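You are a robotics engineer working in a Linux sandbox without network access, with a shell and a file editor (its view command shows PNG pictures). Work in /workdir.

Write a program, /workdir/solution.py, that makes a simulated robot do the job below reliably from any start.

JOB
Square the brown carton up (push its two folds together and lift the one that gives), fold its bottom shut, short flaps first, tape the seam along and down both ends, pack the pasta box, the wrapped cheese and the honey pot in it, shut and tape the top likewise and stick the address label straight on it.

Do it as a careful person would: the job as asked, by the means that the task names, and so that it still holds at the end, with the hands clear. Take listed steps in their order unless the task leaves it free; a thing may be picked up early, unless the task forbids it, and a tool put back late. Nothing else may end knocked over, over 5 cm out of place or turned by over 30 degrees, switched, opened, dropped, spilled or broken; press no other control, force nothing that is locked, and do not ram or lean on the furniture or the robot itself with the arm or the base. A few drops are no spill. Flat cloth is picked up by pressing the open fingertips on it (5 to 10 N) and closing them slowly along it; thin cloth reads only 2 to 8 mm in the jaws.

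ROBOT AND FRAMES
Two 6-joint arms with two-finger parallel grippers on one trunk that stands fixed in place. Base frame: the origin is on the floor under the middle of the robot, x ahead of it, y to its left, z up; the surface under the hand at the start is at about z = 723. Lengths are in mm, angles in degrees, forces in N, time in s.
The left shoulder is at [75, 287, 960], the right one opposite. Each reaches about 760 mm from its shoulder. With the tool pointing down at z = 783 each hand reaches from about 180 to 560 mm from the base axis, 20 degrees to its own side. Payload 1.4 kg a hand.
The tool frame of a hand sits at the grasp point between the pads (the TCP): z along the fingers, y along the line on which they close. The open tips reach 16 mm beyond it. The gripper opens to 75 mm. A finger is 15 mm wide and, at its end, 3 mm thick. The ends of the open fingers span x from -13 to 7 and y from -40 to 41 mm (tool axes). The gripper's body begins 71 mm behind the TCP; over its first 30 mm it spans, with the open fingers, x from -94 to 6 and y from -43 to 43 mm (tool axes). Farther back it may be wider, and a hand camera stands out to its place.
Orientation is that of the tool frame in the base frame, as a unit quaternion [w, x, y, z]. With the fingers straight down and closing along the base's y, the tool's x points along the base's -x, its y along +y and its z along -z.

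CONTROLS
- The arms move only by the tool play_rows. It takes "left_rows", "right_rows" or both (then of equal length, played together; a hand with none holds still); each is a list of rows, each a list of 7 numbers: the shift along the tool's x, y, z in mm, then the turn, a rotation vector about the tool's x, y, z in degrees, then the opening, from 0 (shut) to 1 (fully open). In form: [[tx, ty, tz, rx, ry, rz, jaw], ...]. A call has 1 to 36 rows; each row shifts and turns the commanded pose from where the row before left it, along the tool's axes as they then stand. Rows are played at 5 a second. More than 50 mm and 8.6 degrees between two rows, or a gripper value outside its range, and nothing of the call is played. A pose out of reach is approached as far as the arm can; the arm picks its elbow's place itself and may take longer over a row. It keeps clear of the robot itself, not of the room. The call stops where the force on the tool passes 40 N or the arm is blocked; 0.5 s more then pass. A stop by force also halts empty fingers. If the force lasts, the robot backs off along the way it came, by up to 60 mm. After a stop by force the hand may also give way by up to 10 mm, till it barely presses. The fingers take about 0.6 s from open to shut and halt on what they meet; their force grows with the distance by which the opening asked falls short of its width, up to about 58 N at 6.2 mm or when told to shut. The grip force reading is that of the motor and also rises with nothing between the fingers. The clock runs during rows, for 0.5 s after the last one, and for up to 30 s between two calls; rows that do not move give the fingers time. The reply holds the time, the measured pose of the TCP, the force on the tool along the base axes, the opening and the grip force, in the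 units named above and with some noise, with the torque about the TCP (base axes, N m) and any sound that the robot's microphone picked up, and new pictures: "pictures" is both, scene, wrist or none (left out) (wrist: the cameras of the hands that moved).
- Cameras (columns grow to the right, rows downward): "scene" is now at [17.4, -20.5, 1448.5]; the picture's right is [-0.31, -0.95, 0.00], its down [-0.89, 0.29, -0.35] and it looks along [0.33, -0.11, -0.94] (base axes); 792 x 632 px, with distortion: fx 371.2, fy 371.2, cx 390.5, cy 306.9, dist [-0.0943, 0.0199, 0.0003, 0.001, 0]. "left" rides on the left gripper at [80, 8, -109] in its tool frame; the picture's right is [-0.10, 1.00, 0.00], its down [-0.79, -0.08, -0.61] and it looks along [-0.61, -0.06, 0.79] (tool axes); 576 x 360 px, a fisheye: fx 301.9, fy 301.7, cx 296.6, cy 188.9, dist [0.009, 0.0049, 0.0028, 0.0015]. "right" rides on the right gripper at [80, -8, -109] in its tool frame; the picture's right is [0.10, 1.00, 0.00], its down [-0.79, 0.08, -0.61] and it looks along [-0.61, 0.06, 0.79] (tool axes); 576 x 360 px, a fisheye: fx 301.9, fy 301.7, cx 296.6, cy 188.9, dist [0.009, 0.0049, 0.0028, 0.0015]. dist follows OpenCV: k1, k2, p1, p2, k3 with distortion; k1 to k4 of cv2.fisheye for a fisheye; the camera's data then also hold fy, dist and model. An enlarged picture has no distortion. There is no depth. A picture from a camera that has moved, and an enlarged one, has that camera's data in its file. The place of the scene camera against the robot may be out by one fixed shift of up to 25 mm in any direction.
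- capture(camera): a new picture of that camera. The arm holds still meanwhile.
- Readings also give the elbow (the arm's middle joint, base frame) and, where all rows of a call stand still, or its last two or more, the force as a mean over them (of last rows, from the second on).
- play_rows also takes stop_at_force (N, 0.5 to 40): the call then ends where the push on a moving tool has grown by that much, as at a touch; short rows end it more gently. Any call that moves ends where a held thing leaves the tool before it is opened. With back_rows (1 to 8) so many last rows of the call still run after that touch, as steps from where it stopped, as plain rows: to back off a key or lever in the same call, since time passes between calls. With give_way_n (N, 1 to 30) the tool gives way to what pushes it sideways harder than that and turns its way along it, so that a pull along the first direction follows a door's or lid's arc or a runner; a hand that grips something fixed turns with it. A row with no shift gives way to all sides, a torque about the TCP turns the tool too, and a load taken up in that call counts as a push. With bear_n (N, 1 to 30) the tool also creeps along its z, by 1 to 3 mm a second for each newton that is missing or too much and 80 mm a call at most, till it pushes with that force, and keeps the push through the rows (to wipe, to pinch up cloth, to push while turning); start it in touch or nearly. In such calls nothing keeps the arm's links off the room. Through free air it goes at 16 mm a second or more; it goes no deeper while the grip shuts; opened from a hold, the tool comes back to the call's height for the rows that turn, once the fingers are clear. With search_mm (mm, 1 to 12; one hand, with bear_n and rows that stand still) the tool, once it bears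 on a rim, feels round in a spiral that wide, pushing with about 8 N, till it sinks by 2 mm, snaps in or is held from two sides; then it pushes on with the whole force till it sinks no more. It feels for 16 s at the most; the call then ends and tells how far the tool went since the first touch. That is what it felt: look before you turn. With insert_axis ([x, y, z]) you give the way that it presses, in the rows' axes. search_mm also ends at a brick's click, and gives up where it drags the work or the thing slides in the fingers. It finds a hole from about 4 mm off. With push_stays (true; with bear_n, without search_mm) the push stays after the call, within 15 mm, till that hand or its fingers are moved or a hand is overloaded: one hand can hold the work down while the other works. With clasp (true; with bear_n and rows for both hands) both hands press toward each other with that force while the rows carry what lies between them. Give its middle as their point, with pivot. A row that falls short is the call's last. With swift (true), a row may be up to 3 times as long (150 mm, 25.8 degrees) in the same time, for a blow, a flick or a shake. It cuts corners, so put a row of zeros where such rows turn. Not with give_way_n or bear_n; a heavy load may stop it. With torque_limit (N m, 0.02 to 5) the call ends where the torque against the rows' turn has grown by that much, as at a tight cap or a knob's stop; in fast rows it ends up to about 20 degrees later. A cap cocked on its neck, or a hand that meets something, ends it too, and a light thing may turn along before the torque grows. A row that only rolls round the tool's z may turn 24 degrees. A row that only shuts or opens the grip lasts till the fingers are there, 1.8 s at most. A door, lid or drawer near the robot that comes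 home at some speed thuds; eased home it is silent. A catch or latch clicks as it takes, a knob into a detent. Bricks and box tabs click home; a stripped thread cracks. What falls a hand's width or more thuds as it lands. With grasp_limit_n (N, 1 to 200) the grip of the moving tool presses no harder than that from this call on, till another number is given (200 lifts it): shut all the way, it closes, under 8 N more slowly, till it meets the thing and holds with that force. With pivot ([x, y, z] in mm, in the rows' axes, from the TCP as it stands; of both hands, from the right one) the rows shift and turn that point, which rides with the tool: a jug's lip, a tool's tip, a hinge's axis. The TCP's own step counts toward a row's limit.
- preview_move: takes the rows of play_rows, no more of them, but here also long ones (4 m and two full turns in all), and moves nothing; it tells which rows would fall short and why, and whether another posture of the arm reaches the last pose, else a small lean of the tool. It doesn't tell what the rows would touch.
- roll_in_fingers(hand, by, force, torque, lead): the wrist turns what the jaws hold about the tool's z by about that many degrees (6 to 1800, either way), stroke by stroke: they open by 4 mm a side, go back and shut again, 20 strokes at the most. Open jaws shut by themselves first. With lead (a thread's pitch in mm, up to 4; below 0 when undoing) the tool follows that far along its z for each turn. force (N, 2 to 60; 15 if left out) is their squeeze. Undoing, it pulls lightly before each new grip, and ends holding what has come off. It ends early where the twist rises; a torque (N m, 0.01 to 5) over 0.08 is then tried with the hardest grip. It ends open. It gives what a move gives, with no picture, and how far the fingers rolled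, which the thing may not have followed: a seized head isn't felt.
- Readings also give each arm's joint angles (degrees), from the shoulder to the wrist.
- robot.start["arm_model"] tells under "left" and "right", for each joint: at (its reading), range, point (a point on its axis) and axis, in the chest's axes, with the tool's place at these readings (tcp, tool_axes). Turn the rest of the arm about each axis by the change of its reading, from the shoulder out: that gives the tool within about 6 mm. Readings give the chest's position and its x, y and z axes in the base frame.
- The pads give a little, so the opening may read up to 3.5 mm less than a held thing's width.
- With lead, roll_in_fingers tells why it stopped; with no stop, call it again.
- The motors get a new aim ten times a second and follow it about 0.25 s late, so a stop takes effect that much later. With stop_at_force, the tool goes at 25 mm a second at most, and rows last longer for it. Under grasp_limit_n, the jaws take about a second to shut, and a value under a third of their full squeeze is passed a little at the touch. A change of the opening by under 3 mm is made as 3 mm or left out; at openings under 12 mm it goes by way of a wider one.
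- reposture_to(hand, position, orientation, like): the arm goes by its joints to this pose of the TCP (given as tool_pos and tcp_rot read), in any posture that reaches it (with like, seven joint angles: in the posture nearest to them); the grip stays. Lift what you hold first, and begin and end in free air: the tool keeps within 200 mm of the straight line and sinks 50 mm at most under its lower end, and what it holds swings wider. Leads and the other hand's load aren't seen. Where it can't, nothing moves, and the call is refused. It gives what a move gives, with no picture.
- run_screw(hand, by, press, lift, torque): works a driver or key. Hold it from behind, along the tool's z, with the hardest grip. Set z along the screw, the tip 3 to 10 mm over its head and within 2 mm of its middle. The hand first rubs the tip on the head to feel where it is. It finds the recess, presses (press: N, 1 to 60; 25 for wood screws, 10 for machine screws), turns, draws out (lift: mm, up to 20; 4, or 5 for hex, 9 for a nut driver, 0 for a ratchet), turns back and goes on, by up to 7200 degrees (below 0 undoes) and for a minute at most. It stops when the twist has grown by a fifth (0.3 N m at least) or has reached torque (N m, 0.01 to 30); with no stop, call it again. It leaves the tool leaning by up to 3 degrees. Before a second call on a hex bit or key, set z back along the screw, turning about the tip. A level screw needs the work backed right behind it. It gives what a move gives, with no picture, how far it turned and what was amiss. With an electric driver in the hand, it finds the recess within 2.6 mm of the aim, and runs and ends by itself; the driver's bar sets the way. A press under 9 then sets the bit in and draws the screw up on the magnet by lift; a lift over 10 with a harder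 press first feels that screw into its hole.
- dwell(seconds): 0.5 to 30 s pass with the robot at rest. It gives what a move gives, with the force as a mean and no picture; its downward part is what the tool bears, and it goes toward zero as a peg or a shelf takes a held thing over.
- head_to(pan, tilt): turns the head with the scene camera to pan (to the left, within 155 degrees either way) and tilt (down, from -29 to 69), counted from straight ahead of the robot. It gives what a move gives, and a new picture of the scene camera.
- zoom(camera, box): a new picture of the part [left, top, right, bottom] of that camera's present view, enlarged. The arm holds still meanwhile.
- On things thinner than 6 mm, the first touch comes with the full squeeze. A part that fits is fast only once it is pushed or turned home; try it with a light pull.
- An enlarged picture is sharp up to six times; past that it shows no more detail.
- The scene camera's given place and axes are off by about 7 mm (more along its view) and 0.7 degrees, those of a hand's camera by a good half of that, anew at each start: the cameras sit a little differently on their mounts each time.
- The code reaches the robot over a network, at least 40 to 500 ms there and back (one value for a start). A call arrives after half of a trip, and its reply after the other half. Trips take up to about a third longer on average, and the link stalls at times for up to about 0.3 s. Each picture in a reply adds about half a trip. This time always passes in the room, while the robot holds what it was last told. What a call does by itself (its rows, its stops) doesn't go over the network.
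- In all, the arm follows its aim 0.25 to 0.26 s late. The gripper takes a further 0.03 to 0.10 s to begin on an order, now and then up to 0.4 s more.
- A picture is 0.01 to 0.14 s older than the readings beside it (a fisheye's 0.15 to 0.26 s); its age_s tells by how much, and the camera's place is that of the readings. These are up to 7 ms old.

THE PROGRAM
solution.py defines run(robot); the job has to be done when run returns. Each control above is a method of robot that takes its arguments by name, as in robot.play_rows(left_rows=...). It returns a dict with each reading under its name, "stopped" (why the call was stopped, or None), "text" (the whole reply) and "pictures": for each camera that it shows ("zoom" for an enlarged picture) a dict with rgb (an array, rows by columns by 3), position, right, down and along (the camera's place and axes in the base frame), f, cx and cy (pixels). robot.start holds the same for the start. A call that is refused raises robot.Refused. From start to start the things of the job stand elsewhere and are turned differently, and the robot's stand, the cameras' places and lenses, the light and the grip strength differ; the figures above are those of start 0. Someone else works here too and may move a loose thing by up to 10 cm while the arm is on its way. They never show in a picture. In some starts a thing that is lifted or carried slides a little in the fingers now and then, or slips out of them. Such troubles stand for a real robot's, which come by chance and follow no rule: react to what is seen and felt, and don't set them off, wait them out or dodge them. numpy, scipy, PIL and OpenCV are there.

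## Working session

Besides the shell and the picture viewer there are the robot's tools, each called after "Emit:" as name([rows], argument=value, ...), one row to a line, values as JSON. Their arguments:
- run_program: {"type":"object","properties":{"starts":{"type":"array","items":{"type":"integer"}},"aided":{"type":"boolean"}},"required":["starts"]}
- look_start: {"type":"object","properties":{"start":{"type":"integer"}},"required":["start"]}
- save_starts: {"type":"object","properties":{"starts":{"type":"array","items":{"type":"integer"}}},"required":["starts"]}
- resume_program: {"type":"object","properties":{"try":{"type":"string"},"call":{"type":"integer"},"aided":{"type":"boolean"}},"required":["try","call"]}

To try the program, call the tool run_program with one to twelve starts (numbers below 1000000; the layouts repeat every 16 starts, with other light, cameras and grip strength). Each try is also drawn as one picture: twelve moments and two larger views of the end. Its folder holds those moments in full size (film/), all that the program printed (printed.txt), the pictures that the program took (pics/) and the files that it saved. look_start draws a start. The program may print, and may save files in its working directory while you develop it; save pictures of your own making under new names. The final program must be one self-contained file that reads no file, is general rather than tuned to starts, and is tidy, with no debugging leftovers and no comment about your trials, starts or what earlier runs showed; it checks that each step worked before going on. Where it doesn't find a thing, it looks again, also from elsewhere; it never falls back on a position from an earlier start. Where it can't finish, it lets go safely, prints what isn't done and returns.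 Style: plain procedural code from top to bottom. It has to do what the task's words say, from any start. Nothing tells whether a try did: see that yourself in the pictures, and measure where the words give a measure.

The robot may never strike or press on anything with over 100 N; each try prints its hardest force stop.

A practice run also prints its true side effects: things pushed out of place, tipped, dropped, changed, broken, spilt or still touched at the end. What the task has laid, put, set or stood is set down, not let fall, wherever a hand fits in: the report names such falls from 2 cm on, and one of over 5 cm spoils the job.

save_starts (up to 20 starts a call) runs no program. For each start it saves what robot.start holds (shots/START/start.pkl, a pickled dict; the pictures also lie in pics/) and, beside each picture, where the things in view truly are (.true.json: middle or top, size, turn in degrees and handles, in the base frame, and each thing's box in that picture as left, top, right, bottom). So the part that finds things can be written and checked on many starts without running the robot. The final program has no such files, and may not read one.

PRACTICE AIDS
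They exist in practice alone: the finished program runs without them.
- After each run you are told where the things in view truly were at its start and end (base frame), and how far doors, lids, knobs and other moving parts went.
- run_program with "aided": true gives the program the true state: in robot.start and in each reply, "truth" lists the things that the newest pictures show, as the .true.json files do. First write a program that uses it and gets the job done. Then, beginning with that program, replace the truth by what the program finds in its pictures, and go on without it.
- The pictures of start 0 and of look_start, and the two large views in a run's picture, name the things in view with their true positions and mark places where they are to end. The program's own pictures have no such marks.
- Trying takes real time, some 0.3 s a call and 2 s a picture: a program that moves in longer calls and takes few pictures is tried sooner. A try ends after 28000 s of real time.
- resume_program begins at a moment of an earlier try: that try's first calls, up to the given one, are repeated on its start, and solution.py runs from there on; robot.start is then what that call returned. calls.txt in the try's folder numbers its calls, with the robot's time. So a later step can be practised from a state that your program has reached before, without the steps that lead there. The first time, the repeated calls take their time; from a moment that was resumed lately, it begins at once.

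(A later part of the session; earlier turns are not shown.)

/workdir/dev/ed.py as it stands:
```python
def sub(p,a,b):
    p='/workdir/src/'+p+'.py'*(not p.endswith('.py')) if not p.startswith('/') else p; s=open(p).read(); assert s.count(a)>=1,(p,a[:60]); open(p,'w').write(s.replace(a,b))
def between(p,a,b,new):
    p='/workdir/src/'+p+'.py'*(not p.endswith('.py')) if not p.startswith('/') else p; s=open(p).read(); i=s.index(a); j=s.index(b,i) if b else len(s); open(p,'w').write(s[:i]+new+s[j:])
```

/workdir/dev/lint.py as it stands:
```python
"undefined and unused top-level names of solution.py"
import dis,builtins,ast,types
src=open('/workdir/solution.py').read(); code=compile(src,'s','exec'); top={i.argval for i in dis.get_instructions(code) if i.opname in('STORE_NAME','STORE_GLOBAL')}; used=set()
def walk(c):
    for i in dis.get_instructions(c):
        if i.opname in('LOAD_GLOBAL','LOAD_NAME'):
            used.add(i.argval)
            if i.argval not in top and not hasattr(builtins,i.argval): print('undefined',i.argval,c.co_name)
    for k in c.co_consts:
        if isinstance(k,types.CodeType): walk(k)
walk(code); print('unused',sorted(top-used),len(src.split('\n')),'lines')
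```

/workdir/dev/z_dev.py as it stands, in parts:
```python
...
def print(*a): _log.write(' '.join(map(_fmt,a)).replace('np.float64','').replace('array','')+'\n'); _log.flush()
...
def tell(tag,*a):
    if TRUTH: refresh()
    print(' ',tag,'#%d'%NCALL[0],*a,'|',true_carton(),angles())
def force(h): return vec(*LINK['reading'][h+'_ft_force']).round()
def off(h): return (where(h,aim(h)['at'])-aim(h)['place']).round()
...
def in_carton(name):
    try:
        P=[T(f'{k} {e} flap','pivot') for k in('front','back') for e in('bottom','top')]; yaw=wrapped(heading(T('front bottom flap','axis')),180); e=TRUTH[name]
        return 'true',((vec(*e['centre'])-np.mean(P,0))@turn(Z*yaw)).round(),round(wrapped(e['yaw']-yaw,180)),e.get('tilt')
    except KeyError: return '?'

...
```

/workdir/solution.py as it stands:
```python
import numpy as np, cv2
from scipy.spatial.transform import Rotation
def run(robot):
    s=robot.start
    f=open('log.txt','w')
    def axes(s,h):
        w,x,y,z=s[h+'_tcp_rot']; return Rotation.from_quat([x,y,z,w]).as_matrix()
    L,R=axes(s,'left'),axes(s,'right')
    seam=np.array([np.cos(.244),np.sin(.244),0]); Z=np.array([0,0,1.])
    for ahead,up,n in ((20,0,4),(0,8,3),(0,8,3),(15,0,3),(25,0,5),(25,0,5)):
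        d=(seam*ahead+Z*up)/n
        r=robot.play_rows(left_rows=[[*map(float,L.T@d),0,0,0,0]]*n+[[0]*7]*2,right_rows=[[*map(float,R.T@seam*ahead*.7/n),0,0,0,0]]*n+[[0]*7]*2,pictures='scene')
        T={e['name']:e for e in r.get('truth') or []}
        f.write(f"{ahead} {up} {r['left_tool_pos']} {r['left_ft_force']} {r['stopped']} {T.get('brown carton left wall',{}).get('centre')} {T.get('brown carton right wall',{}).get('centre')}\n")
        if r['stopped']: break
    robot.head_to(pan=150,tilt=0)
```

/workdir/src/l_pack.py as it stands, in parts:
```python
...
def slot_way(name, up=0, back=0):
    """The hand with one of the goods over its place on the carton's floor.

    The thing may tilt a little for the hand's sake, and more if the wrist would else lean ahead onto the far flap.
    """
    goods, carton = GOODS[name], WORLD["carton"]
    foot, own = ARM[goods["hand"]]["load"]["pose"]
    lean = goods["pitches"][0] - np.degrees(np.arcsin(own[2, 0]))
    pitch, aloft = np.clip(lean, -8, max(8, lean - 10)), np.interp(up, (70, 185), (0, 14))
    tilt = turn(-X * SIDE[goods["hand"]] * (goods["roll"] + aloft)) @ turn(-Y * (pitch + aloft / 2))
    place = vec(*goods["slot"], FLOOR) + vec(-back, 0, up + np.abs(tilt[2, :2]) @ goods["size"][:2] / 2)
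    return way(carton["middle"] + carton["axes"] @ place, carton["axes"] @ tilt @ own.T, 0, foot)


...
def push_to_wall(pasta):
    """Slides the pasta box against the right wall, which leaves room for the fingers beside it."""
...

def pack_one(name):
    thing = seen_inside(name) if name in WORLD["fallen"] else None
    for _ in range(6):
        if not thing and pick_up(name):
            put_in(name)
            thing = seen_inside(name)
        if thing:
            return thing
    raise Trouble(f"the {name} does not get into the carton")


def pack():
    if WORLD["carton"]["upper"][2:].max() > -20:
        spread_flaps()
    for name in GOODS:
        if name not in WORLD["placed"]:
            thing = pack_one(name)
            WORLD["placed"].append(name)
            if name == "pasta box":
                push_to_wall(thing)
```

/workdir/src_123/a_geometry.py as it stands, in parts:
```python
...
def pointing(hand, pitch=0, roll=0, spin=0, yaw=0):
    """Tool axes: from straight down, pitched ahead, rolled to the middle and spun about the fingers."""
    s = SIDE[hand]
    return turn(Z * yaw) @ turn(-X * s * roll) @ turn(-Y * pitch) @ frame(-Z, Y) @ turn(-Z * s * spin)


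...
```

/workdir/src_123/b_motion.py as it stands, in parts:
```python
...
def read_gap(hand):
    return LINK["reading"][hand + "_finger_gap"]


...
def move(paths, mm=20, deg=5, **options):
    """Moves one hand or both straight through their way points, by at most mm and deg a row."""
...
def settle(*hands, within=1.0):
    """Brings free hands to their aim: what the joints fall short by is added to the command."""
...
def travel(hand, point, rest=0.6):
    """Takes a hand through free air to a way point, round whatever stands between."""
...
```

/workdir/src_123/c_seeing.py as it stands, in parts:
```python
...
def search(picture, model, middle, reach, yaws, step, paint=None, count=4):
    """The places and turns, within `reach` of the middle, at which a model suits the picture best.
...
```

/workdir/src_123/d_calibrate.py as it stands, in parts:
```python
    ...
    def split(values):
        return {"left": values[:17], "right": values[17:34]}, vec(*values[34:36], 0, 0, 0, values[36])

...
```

```bash
cd /workdir && sed -n 140,147p runs/124_start192/log.txt | cut -c1-200; for f in runs/124_start173 runs/124_start176 runs/122_start144; do grep -A16 "grasp wrapped cheese" $f/log.txt | grep "grasp wr\|held\|low \|inside wr" | cut -c1-200; done; python3 - <<'EOF'
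import glob,re,collections
# cheese landing by grasp pitch, in earlier runs
res=collections.defaultdict(list)
for f in sorted(glob.glob('/workdir/runs/1[01]*_start*/log.txt')+glob.glob('/workdir/runs/124_start*/log.txt')):
    p=None
    for l in open(f):
        if l.startswith('  grasp wrapped cheese'): p=tuple(l.split()[4:6])
        if l.startswith('  inside wrapped cheese') and p:
            m=re.search(r'\[\s*(-?[\d.]+)',l); res[p].append(round(float(m[1])))
for k in sorted(res): print(k,res[k])
EOF
```

```text
  held lifted #390 in hand [ 5.  4. 16.] model [-3.  0. 13.] tilt 1 [ 4. -3. -2.] 50.2 ('true', ([-130.,  235.,   42.]), 25, 1)
  track 0.68 157 [0.  0.3 0. ] -0.0 | [401. -20. 776.] 8 [399. -18. 776.] yaw 8
  held aloft #394 in hand [ 5.  3. 19.] model [-3.  0. 13.] tilt 26 [3. 1. 3.] 50.2 ('true', ([-12.,  23., 180.]), 5, 26)
  held over #399 in hand [ 7.  3. 20.] model [-3.  0. 13.] tilt 15 [-0.  1.  0.] 50.2 ('true', ([-15.,  21.,  52.]), -1, 15)
  held near #402 in hand [ 8.  4. 20.] model [-3.  0. 13.] tilt 14 [-2.  3.  1.] 50.2 ('true', ([-19.,  24.,  -4.]), -1, 14)
  low #406 [2. 2. 0.] [-3.  2.  3.] 50.2 ('true', ([-16.,  23., -16.]), 0, 10) | [399. -18. 776.] yaw 8 wall 88 B 90 90 90 90 T 1 -1 -29 -30
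  carton #410 [402. -20. 776.] yaw 8 sh -2 [ -4.  -2. -31. -33.] 0.75 0.75 c1.00 | [399. -18. 776.] yaw 8 wall 88 B 90 90 90 90 T 1 -1 -29 -30
  inside wrapped cheese [-14.2  22.4 -43. ] 0.5 0.59 0.73 82 ('true', ([-15.,  23., -26.]), 0, 3)
  grasp wrapped cheese 22.9 10 0 31.0
  held lifted #402 in hand [ 9. -0. 11.] model [ 2.  0. 12.] tilt 0 [ 0.  1. -3.] 50.0 ('true', ([ 19., 269.,  42.]), 7, 0)
  held aloft #406 in hand [ 8.  0. 11.] model [ 2.  0. 12.] tilt 16 [2. 1. 2.] 50.0 ('true', ([ -3.,  28., 176.]), 1, 16)
  held over #410 in hand [ 8. -0. 12.] model [ 2.  0. 12.] tilt 1 [-1.  0.  1.] 50.0 ('true', ([-3., 21., 48.]), 0, 1)
  held near #413 in hand [ 8. -1. 12.] model [ 2.  0. 12.] tilt 1 [-3.  2.  1.] 50.0 ('true', ([ -5.,  23., -10.]), 0, 1)
  low #417 [ 1.  1. -1.] [-6.  5.  6.] 50.0 ('true', ([ -2.,  21., -24.]), 0, 0) | [398.  26. 776.] yaw 16 wall 90 B 90 90 90 90 T -3 -1 -28 -28
  inside wrapped cheese [ -3.2  20.1 -43. ] 0.4 0.66 0.66 82 ('true', ([ -2.,  21., -26.]), 0, 0)
  grasp wrapped cheese 32.9 -15 0 5.7
  grasp wrapped cheese 36.2 10 0 6.8
  held lifted #409 in hand [ 6.  2. 17.] model [ 3.  0. 12.] tilt 1 [ 2. -0. -1.] 50.1 ('true', ([-69., 219.,  38.]), 25, 1)
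  held aloft #413 in hand [ 5.  3. 17.] model [ 3.  0. 12.] tilt 16 [0. 2. 1.] 50.1 ('true', ([ -4.,  29., 170.]), 3, 16)
  held over #417 in hand [ 7.  1. 17.] model [ 3.  0. 12.] tilt 1 [ 1. -0.  1.] 50.1 ('true', ([-3., 20., 42.]), 0, 1)
  held near #420 in hand [ 8.  1. 17.] model [ 3.  0. 12.] tilt 1 [ 0. -0.  2.] 50.1 ('true', ([ -4.,  21., -14.]), 0, 1)
  low #423 [0. 0. 2.] [-0.  0.  6.] 50.1 ('true', ([ -4.,  22., -26.]), 0, 0) | [401. -22. 776.] yaw 11 wall 91 B 90 90 90 90 T -4 -1 -29 -28
  inside wrapped cheese [ -3.4  21.1 -43. ] -0.2 0.60 0.69 82 ('true', ([ -4.,  22., -26.]), 0, 0)
  grasp wrapped cheese 33.1 -15 0 4.8
  held lifted #402 in hand [-3.  1. 13.] model [-4.  0. 13.] tilt 0 [ 2. -1. -3.] 49.9 ('true', ([-127.,  255.,   42.]), 23, 0)
  held aloft #406 in hand [-1.  2. 13.] model [-4.  0. 13.] tilt 20 [-1. -3.  2.] 49.9 ('true', ([-30.,  26., 180.]), 4, 20)
  held over #411 in hand [-0.  1. 15.] model [-4.  0. 13.] tilt 8 [ 1.  1. -0.] 49.9 ('true', ([-25.,  20.,  52.]), 0, 8)
  held near #414 in hand [ 0.  1. 15.] model [-4.  0. 13.] tilt 7 [-2.  3.  3.] 49.9 ('true', ([-27.,  23.,  -2.]), 0, 7)
  low #418 [ 0.  1. -2.] [ 2. -2.  1.] 49.9 ('true', ([-26.,  20., -20.]), 0, 6) | [403. -28. 776.] yaw 10 wall 91 B 90 90 90 90 T 0 -2 -30 -29
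  inside wrapped cheese [-23.1  20.8 -43. ] 0.4 0.63 0.81 74 ('true', ([-21.,  22., -26.]), 1, 3)
('-15', '0') [-14]
('-5', '-8') [-15]
('-5', '0') [-8, -6, -4, -7, -9, -7]
('10', '0') [-2, -3, -3, -4, -4, -4, -1, -2, -4, 0, -3, -4, -2, -4, -2, 0, -4, -1, -2, -4, 0, -6, -2, -3, -1, -1, -4, -3, -3, -3, -4, -2, -2, -2, -3, 0, -5, -2, -4, -3, -3, -1, -1, -1, -15, 0, -4, -3, -4, -3, -2, -3, -3, -3]
```

```bash
cd /workdir && python3 - <<'EOF'
exec(open('dev/ed.py').read())
sub('l_pack','''    The thing may tilt a little for the hand's sake, and more if the wrist would else lean ahead onto the far flap.
''','''    The thing may tilt a little for the hand's sake, and more if the wrist would else lean ahead onto the far flap.
    A tilted thing slides back as it is let go, so it is held farther ahead.
''')
sub('l_pack','''vec(-back, 0, up + np.abs''','''vec(max(lean - 8, 0) / 2 - back, 0, up + np.abs''')
sub('l_pack','''def pack_one(name):''','''def slide_to_middle(cheese):
    """Slides the cheese along the carton, if it lies in the way of the near flap or of the pot."""
    carton = WORLD["carton"]
    along, across, _ = (cheese["place"] - carton["middle"]) @ carton["axes"]

    def fingers(ahead, up, jaw):
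        place, aloft = carton["middle"] + carton["axes"] @ vec(ahead, across + 1, FLOOR + 31 + up), np.interp(up, (60, 180), (0, 14))
        return way(place, pointing("left", 10 + aloft / 2, aloft, 0, cheese["yaw"]), jaw, TCP)

    if abs(along) > 9:
        first, last = max(along, 0), max(-along, 0)
        travel("left", fingers(first, 180, 64))
        move({"left": [fingers(first, 60, 64), fingers(first, 32, 64)]}, mm=14, rest=0.4)
        settle("left", within=1.5)
        move({"left": [fingers(first, 0, 64)]}, mm=6, rest=0.4)
        #D tell('slide down', off('left'), force('left'), in_carton('wrapped cheese'))
        move({"left": [fingers(first, 0, 0)]}, grasp_limit_n=GOODS["wrapped cheese"]["grip"], rest=1.2)
        move({"left": [fingers(last, 0, 0)]}, mm=4, rest=0.4)
        #D tell('slid', off('left'), force('left'), read_gap('left'), in_carton('wrapped cheese'))
        move({"left": [fingers(last, 0, 60)]}, rest=0.8)
        move({"left": [fingers(last, 60, 60), fingers(0, 180, 60)]}, mm=14)
        #D tell('after', in_carton('wrapped cheese'), in_carton('pasta box'))


def pack_one(name):''')
sub('l_pack','''                push_to_wall(thing)
''','''                push_to_wall(thing)
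            elif name == "wrapped cheese":
                slide_to_middle(thing)
''')
EOF
cat dev/mk.py; ls runs/124_start192/*.pkl | grep mark; grep MARK runs/124_start192/log.txt runs/124_start173/log.txt | cut -c1-80
```

```text
#!/usr/bin/env python3
"mk.py [final] [last=step] [from=try:mark] [plan=a,b] [with=file]: builds solution.py"
import sys,glob,pickle,base64,re
o=dict(a.split('=') if '=' in a else (a,1) for a in sys.argv[1:])
src=''.join(open(f).read().rstrip('\n')+'\n\n\n' for f in sorted(glob.glob('/workdir/src/[a-y]_*.py'))).rstrip('\n')+'\n'
if 'final' in o: out=re.sub(r'(?m)^ *#D .*\n','',src)
else:
    out=src.replace('#D ','')+open('/workdir/dev/z_dev.py').read()
    for w in filter(None,o.get('with','').split(',')): out+=open('/workdir/dev/%s.py'%w).read()
    st='None'
    if 'from' in o:
        st=''
        for one in o['from'].split(','):
            t,m=one.split(':'); f=glob.glob(f'/workdir/runs/{t}/mark_{m}.pkl')[0]; raw=open(f,'rb').read(); print(f.split('/')[3],'call',pickle.loads(raw)['n'])
            st+=f'pickle.loads(__import__("base64").b64decode({base64.b64encode(raw)!r})),'
    out+=f"\nSTATES={st}\nLAST={o.get('last')!r}\nPLAN={o['plan'].split(',') if 'plan' in o else None!r}\nKEEP_HEAD={'head' in o}\n"
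compile(out,'solution.py','exec'); open('/workdir/solution.py','w').write(out)
import ast,collections,builtins,inspect
final=ast.parse(re.sub(r'(?m)^ *#D .*\n','',src)); tree=ast.parse(out)
for n,c in collections.Counter([f.name for f in final.body if isinstance(f,(ast.FunctionDef,ast.ClassDef))]+[t.id for a in final.body if isinstance(a,ast.Assign) for tt in a.targets for t in ast.walk(tt) if isinstance(t,ast.Name) and isinstance(t.ctx,ast.Store)]).items():
    if c>1: print('DUPLICATE',n)
defs={f.name:f for f in tree.body if isinstance(f,ast.FunctionDef)}
glob_names=set(dir(builtins))|{n.id for a in tree.body if not isinstance(a,ast.FunctionDef) for n in ast.walk(a) if isinstance(n,ast.Name)}|set(defs)|{(a.asname or a.name) for i in ast.walk(tree) if isinstance(i,(ast.Import,ast.ImportFrom)) for a in i.names}|{c.name for c in tree.body if isinstance(c,ast.ClassDef)}
for f in [f for f in tree.body if isinstance(f,ast.FunctionDef)]:
    local={n.id for n in ast.walk(f) if isinstance(n,ast.Name) and isinstance(n.ctx,ast.Store)}|{n.arg for n in ast.walk(f) if isinstance(n,ast.arg)}|{n.name for n in ast.walk(f) if isinstance(n,(ast.FunctionDef,ast.ExceptHandler)) and n is not f}
    for n in ast.walk(f):
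        if isinstance(n,ast.Name) and n.id not in local|glob_names: print('UNKNOWN',f.name,n.id)
        if isinstance(n,ast.Call) and isinstance(n.func,ast.Name) and n.func.id in defs and n.func.id not in local and not any(isinstance(a,ast.Starred) for a in n.args):
            a=defs[n.func.id].args; most=len(a.args); least=most-len(a.defaults); named={k.arg for k in n.keywords}
            if (len(n.args)>most and not a.vararg) or (None not in named and any(x.arg not in named for x in a.args[len(n.args):least])) or (not a.kwarg and named-{None}-{x.arg for x in a.args+a.kwonlyargs}): print('ARITY',f.name,n.func.id,n.lineno)
runs/124_start192/mark_calibrate.pkl
runs/124_start192/mark_fold_bottom.pkl
runs/124_start192/mark_fold_top.pkl
runs/124_start192/mark_pack.pkl
runs/124_start192/mark_square_up.pkl
runs/124_start192/mark_stand_up.pkl
runs/124_start192/mark_stick_label.pkl
runs/124_start192/mark_survey.pkl
runs/124_start192/mark_tape_bottom.pkl
runs/124_start192/mark_tape_top.pkl
runs/124_start192/mark_turn_over.pkl
runs/124_start192/log.txt:MARK calibrate 56 t 134 04:56
runs/124_start192/log.txt:MARK survey 67 t 147 04:56
runs/124_start192/log.txt:MARK square_up 102 t 241 04:58
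runs/124_start192/log.txt:MARK stand_up 118 t 294 04:59
runs/124_start192/log.txt:MARK fold_bottom 165 t 454 05:01
runs/124_start192/log.txt:MARK tape_bottom 286 t 679 05:06
runs/124_start192/log.txt:MARK turn_over 317 t 772 05:08
runs/124_start192/log.txt:MARK pack 454 t 1046 05:12
runs/124_start192/log.txt:MARK fold_top 646 t 1697 05:24
runs/124_start192/log.txt:MARK tape_top 764 t 1920 05:30
runs/124_start192/log.txt:MARK stick_label 813 t 2041 05:32
runs/124_start173/log.txt:MARK calibrate 56 t 120 04:56
runs/124_start173/log.txt:MARK survey 67 t 130 04:56
runs/124_start173/log.txt:MARK square_up 119 t 265 04:58
runs/124_start173/log.txt:MARK stand_up 138 t 314 04:59
runs/124_start173/log.txt:MARK fold_bottom 186 t 462 05:02
runs/124_start173/log.txt:MARK tape_bottom 299 t 635 05:06
runs/124_start173/log.txt:MARK turn_over 332 t 726 05:07
runs/124_start173/log.txt:MARK pack 465 t 950 05:11
runs/124_start173/log.txt:MARK fold_top 515 t 1087 05:14
runs/124_start173/log.txt:MARK tape_top 629 t 1261 05:19
runs/124_start173/log.txt:MARK stick_label 674 t 1362 05:21
```

```bash
cd /workdir && cat > dev/x13.py <<'EOF'
_put_in=put_in
def put_in(name):
    keep=GOODS[name]['slot']
    if name=='wrapped cheese': GOODS[name]['slot']=(-16,20) if WORLD['mat'][0]<400 else (16,20)
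    try: _put_in(name)
    finally: GOODS[name]['slot']=keep
EOF
python3 dev/mk.py from=124_start192:turn_over,124_start173:turn_over with=x13 last=tape_top
```

```text
124_start192 call 317
124_start173 call 332
```

Emit:
resume_program(try="124_start192", call=317, aided=true)

```text
start 192: the program ran to its end; ended at 1455 s after 313 calls; force stops 0; side effects: none; picture: runs/131_start192/film.png
truly, at the start (base frame, mm): brown carton middle [355.0, -35.0, 725.0], turned -90.0 degrees; pasta box middle [340.0, 210.0, 750.0], turned -87.0 degrees; brown carton inside top [310.0, -35.0, 806.0], turned -90.0 degrees; wrapped cheese middle [230.0, 200.0, 740.0], turned -147.0 degrees; honey pot middle [317.0, -559.0, 751.0], turned -86.0 degrees; address label middle [480.0, 200.0, 795.0], turned -90.0 degrees; brown carton left bottom flap middle [268.0, 5.0, 731.0], turned to 0.0 degrees (shut 90.0, open 0.0); brown carton left wall middle [355.0, 5.0, 731.0], turned to 2.0 degrees (shut 90.0, open 0.0); brown carton back wall middle [355.0, -195.0, 734.0], turned to 178.0 degrees (shut 90.0, open 0.0); brown carton back bottom flap middle [264.0, -195.0, 734.0], turned to 0.0 degrees (shut 90.0, open 0.0); label feeder middle [506.0, 200.0, 757.0], turned -90.0 degrees; brown carton front bottom flap middle [264.0, -35.0, 725.0], turned to 0.0 degrees (shut 90.0, open 0.0); brown carton left top flap middle [442.0, 5.0, 731.0], turned to 0.0 degrees (shut 90.0, open 0.0); brown carton back top flap middle [446.0, -195.0, 734.0], turned to 0.0 degrees (shut 90.0, open 0.0); brown carton front top flap middle [446.0, -35.0, 725.0], turned to 0.0 degrees (shut 90.0, open 0.0); red tape gun middle [358.0, -420.0, 749.0], turned 0.0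 degrees
truly, at the end (base frame, mm): brown carton middle [509.0, 82.0, 776.0], turned 11.0 degrees; pasta box middle [554.0, -46.0, 758.0], turned 12.0 degrees; brown carton inside top [522.0, 2.0, 731.0], turned 11.0 degrees; wrapped cheese middle [512.0, 23.0, 749.0], turned -169.0 degrees; address label middle [480.0, 200.0, 795.0], turned -90.0 degrees; red tape gun middle [359.0, -419.0, 749.0], turned 1.0 degrees; carton leaflet middle [649.0, -425.0, 853.0], turned -90.0 degrees
truly, parts that move: brown carton left bottom flap turns from 90 (shut) to 0 (open) degrees: 0 at the start, 0 to 162.9 on the way, 89.7 at the end; brown carton left wall turns from 90 (shut) to 0 (open) degrees: 2 at the start, 2 to 135 on the way, 88.1 at the end; brown carton back wall turns from 90 (shut) to 0 (open) degrees: 178 at the start, 45 to 178 on the way, 91.9 at the end; brown carton back bottom flap turns from 90 (shut) to 0 (open) degrees: 0 at the start, -5.5 to 90.6 on the way, 90 at the end; brown carton front bottom flap turns from 90 (shut) to 0 (open) degrees: 0 at the start, -1.4 to 90.7 on the way, 90 at the end; brown carton left top flap turns from 90 (shut) to 0 (open) degrees: 0 at the start, -1.8 to 165.1 on the way, 100.6 at the end; brown carton back top flap turns from 90 (shut) to 0 (open) degrees: 0 at the start, -53.4 to 90.3 on the way, 90.1 at the end; brown carton front top flap turns from 90 (shut) to 0 (open) degrees: 0 at the start, -52.5 to 90.6 on the way, 90.5 at the end
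```

Emit:
resume_program(try="124_start173", call=332, aided=true)

```text
start 173: the program ran to its end; ended at 1288 s after 311 calls; force stops 0; side effects: none; picture: runs/132_start173/film.png
truly, at the start (base frame, mm): pasta box middle [471.0, 286.0, 750.0], turned 88.0 degrees; brown carton inside top [410.0, 65.0, 806.0], turned -90.0 degrees; wrapped cheese middle [341.0, 289.0, 740.0], turned 23.0 degrees; honey pot middle [375.0, -431.0, 751.0], turned 39.0 degrees; address label middle [580.0, 300.0, 795.0], turned -90.0 degrees; brown carton back bottom flap middle [364.0, -95.0, 734.0], turned to 0.0 degrees (shut 90.0, open 0.0); brown carton back wall middle [455.0, -95.0, 734.0], turned to 178.0 degrees (shut 90.0, open 0.0); brown carton front bottom flap middle [364.0, 65.0, 725.0], turned to 0.0 degrees (shut 90.0, open 0.0); brown carton left bottom flap middle [368.0, 105.0, 731.0], turned to 0.0 degrees (shut 90.0, open 0.0); brown carton left wall middle [455.0, 105.0, 731.0], turned to 2.0 degrees (shut 90.0, open 0.0); brown carton back top flap middle [546.0, -95.0, 734.0], turned to 0.0 degrees (shut 90.0, open 0.0); red tape gun middle [459.0, -320.0, 749.0], turned 0.0 degrees; brown carton front top flap middle [546.0, 65.0, 725.0], turned to 0.0 degrees (shut 90.0, open 0.0); brown carton left top flap middle [542.0, 105.0, 731.0], turned to 0.0 degrees (shut 90.0, open 0.0); label feeder middle [606.0, 300.0, 757.0], turned -90.0 degrees
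truly, at the end (base frame, mm): brown carton middle [484.0, 136.0, 775.0], turned 18.0 degrees; pasta box middle [545.0, 13.0, 759.0], turned -162.0 degrees; wrapped cheese middle [511.0, 81.0, 749.0], turned 18.0 degrees; address label middle [580.0, 300.0, 795.0], turned -90.0 degrees; red tape gun middle [459.0, -318.0, 749.0], turned 0.0 degrees; label feeder middle [606.0, 300.0, 757.0], turned -90.0 degrees
truly, parts that move: brown carton back bottom flap turns from 90 (shut) to 0 (open) degrees: 0 at the start, -5.2 to 90.9 on the way, 90 at the end; brown carton back wall turns from 90 (shut) to 0 (open) degrees: 178 at the start, 45 to 178 on the way, 90.2 at the end; brown carton front bottom flap turns from 90 (shut) to 0 (open) degrees: 0 at the start, 0 to 91 on the way, 90 at the end; brown carton left bottom flap turns from 90 (shut) to 0 (open) degrees: 0 at the start, 0 to 162.3 on the way, 95.3 at the end; brown carton left wall turns from 90 (shut) to 0 (open) degrees: 2 at the start, 2 to 135 on the way, 89.8 at the end; brown carton back top flap turns from 90 (shut) to 0 (open) degrees: 0 at the start, -50.5 to 90.3 on the way, 90.2 at the end; brown carton front top flap turns from 90 (shut) to 0 (open) degrees: 0 at the start, -53.4 to 90.8 on the way, 90.4 at the end; brown carton left top flap turns from 90 (shut) to 0 (open) degrees: 0 at the start, 0 to 161.4 on the way, 98.5 at the end
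```

```bash
cd /workdir && for d in runs/131_* runs/132_*; do echo $d; grep "inside\|slid\|after\|RETRY\|MARK\|TEXT\|first push\|pushed \[\|edge\|roll #.* \(78\|55\|30\|0\) 18\|  fold #\|CRASH\|FAIL" $d/log.txt | grep -v "heard" | cut -c1-170; done
```

```text
runs/131_start192
  inside pasta box [ 20.8 -30.2 -43. ] 0.3 0.69 0.71 112 ('true', ([ 20., -30., -16.]), 0, 3)
  inside wrapped cheese [-19.4  22.4 -43. ] -0.2 0.62 0.72 74 ('true', ([-21.,  22., -26.]), 0, 3)
  slide down #417 [ 1. -2. -0.] [1. 1. 3.] ('true', ([-21.,  22., -26.]), 0, 3) | [398. -17. 776.] yaw 8 wall 88 B 90 90 90 90 T -2 -1 -29 -30
  slid #420 [-5. -1. -2.] [-10.   5.   2.] 50.2 ('true', ([ -9.,  23., -26.]), 0, 4) | [398. -17. 776.] yaw 8 wall 88 B 90 90 90 90 T -2 -1 -29 -30
  after #423 ('true', ([ -9.,  23., -26.]), 1, 2) ('true', ([ 19., -52., -16.]), 2, 3) | [398. -17. 776.] yaw 8 wall 88 B 90 90 90 90 T -2 -1 -29 -30
  inside honey pot [ 91.5  23.8 -43. ] -7.8 0.60 0.75 67 ('true', ([ 90.,  24., -14.]), -86, 0)
MARK pack 464 t 1077 06:42
  fold #475 {'right': 1} 158 | [398. -17. 776.] yaw 8 wall 88 B 90 90 90 90 T 165 -1 -29 -30
  fold #490 {'right': 0} 96 | [398. -17. 776.] yaw 8 wall 88 B 90 90 90 90 T 101 103 -29 -30
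  fold #497 {'left': 2} 90 | [398. -17. 776.] yaw 8 wall 88 B 90 90 90 90 T 101 104 91 -30
  fold #508 {'right': 3} 90 | [398. -18. 776.] yaw 8 wall 88 B 90 90 90 90 T 101 90 90 90
MARK fold_top 515 t 1230 06:45
  edge #554 14 read [121.   2.  16.] true [127.  -2.   8.] rip 22 2 | [398. -18. 776.] yaw 8 88 B 90 90 90 90 T 101 90 90 90
  edge #556 20 read [101.   5.  19.] true [105.   1.  11.] rip 23 2 | [398. -18. 776.] yaw 8 88 B 90 90 90 90 T 101 90 90 90
  roll #559 78 18 read [94.  5. 14.] true [97.  3. 11.] rip 23 2 | [398. -18. 776.] yaw 8 88 B 90 90 90 90 T 101 90 90 90
  roll #561 55 18 read [72.  2. 13.] true [76. -0. 10.] rip 24 2 | [398. -18. 776.] yaw 8 88 B 90 90 90 90 T 101 90 90 90
  roll #565 30 18 read [44.  1. 12.] true [47. -2. 10.] rip 25 2 | [398. -18. 776.] yaw 8 88 B 90 90 90 90 T 101 90 90 90
  first push [-17.   2.  -1.] [-20.  -9.  11.] -16.2
  roll #570 0 18 read [133.   2.  15.] true [ 5. -0. 11.] rip 27 2 | [526.   2. 776.] yaw 10 88 B 90 90 90 90 T 101 90 90 90
  pushed [ 9. -0.  8.] [-13.   7.   2.]
MARK tape_top 629 t 1452 06:52
runs/132_start173
  inside pasta box [ 17.4 -41.8 -43. ] 0.6 0.67 0.67 112 ('true', ([ 20., -42., -10.]), 2, 8)
  inside wrapped cheese [ 11.7  20.8 -43. ] 0.5 0.59 0.67 82 ('true', ([ 13.,  21., -24.]), 0, 4)
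  slide down #433 [ 2. -1.  5.] [0. 0. 3.] ('true', ([ 13.,  21., -24.]), 0, 4) | [398.  28. 776.] yaw 16 wall 90 B 96 92 90 90 T 0 -1 -30 -28
  slid #436 [6. 1. 1.] [ 7. -3.  0.] 50.0 ('true', ([  8.,  21., -26.]), 1, 3) | [398.  28. 776.] yaw 16 wall 90 B 96 91 90 90 T 0 -1 -30 -28
  after #439 ('true', ([  8.,  21., -26.]), 1, 3) ('true', ([ 21., -54., -16.]), 0, 3) | [398.  28. 776.] yaw 16 wall 90 B 96 90 90 90 T 0 -1 -30 -28
  inside honey pot [ 89.3  22.  -43. ] -15.4 0.60 0.63 66 ('true', ([ 90.,  21., -14.]), 24, 0)
MARK pack 481 t 977 07:11
  fold #491 {'right': 1} 158 | [398.  28. 776.] yaw 16 wall 90 B 96 90 90 90 T 160 -2 -30 -28
  fold #505 {'right': 0} 96 | [398.  28. 776.] yaw 16 wall 90 B 96 90 90 90 T 99 96 -30 -28
  fold #512 {'left': 2} 90 | [398.  27. 776.] yaw 16 wall 90 B 95 90 90 90 T 99 97 91 -28
  fold #523 {'right': 3} 90 | [398.  27. 776.] yaw 16 wall 90 B 95 90 90 90 T 98 90 90 90
MARK fold_top 530 t 1113 07:14
  edge #572 14 read [102.   4.  17.] true [105.  -4.  15.] rip 20 1 | [398.  27. 776.] yaw 16 90 B 95 90 90 90 T 98 90 90 90
  roll #575 78 18 read [75.  3.  8.] true [81. -3. 11.] rip 21 1 | [398.  27. 776.] yaw 16 90 B 95 90 90 90 T 98 90 90 90
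  roll #577 55 18 read [53.  1.  8.] true [58. -5. 11.] rip 22 1 | [398.  27. 776.] yaw 16 90 B 95 90 90 90 T 98 90 90 90
  roll #581 30 18 read [26.  2.  8.] true [31. -3. 10.] rip 23 1 | [398.  27. 776.] yaw 16 90 B 95 90 90 90 T 98 90 90 90
  first push [-5. -4. -2.] [-9. -2.  4.] -5.6
  roll #584 0 18 read [115.  -1.   8.] true [ 2. -4. 11.] rip 24 1 | [510.  58. 776.] yaw 18 90 B 95 90 90 90 T 98 90 90 90
  pushed [ 4. -3.  2.] [-13.   4.   1.]
MARK tape_top 642 t 1285 07:19
```

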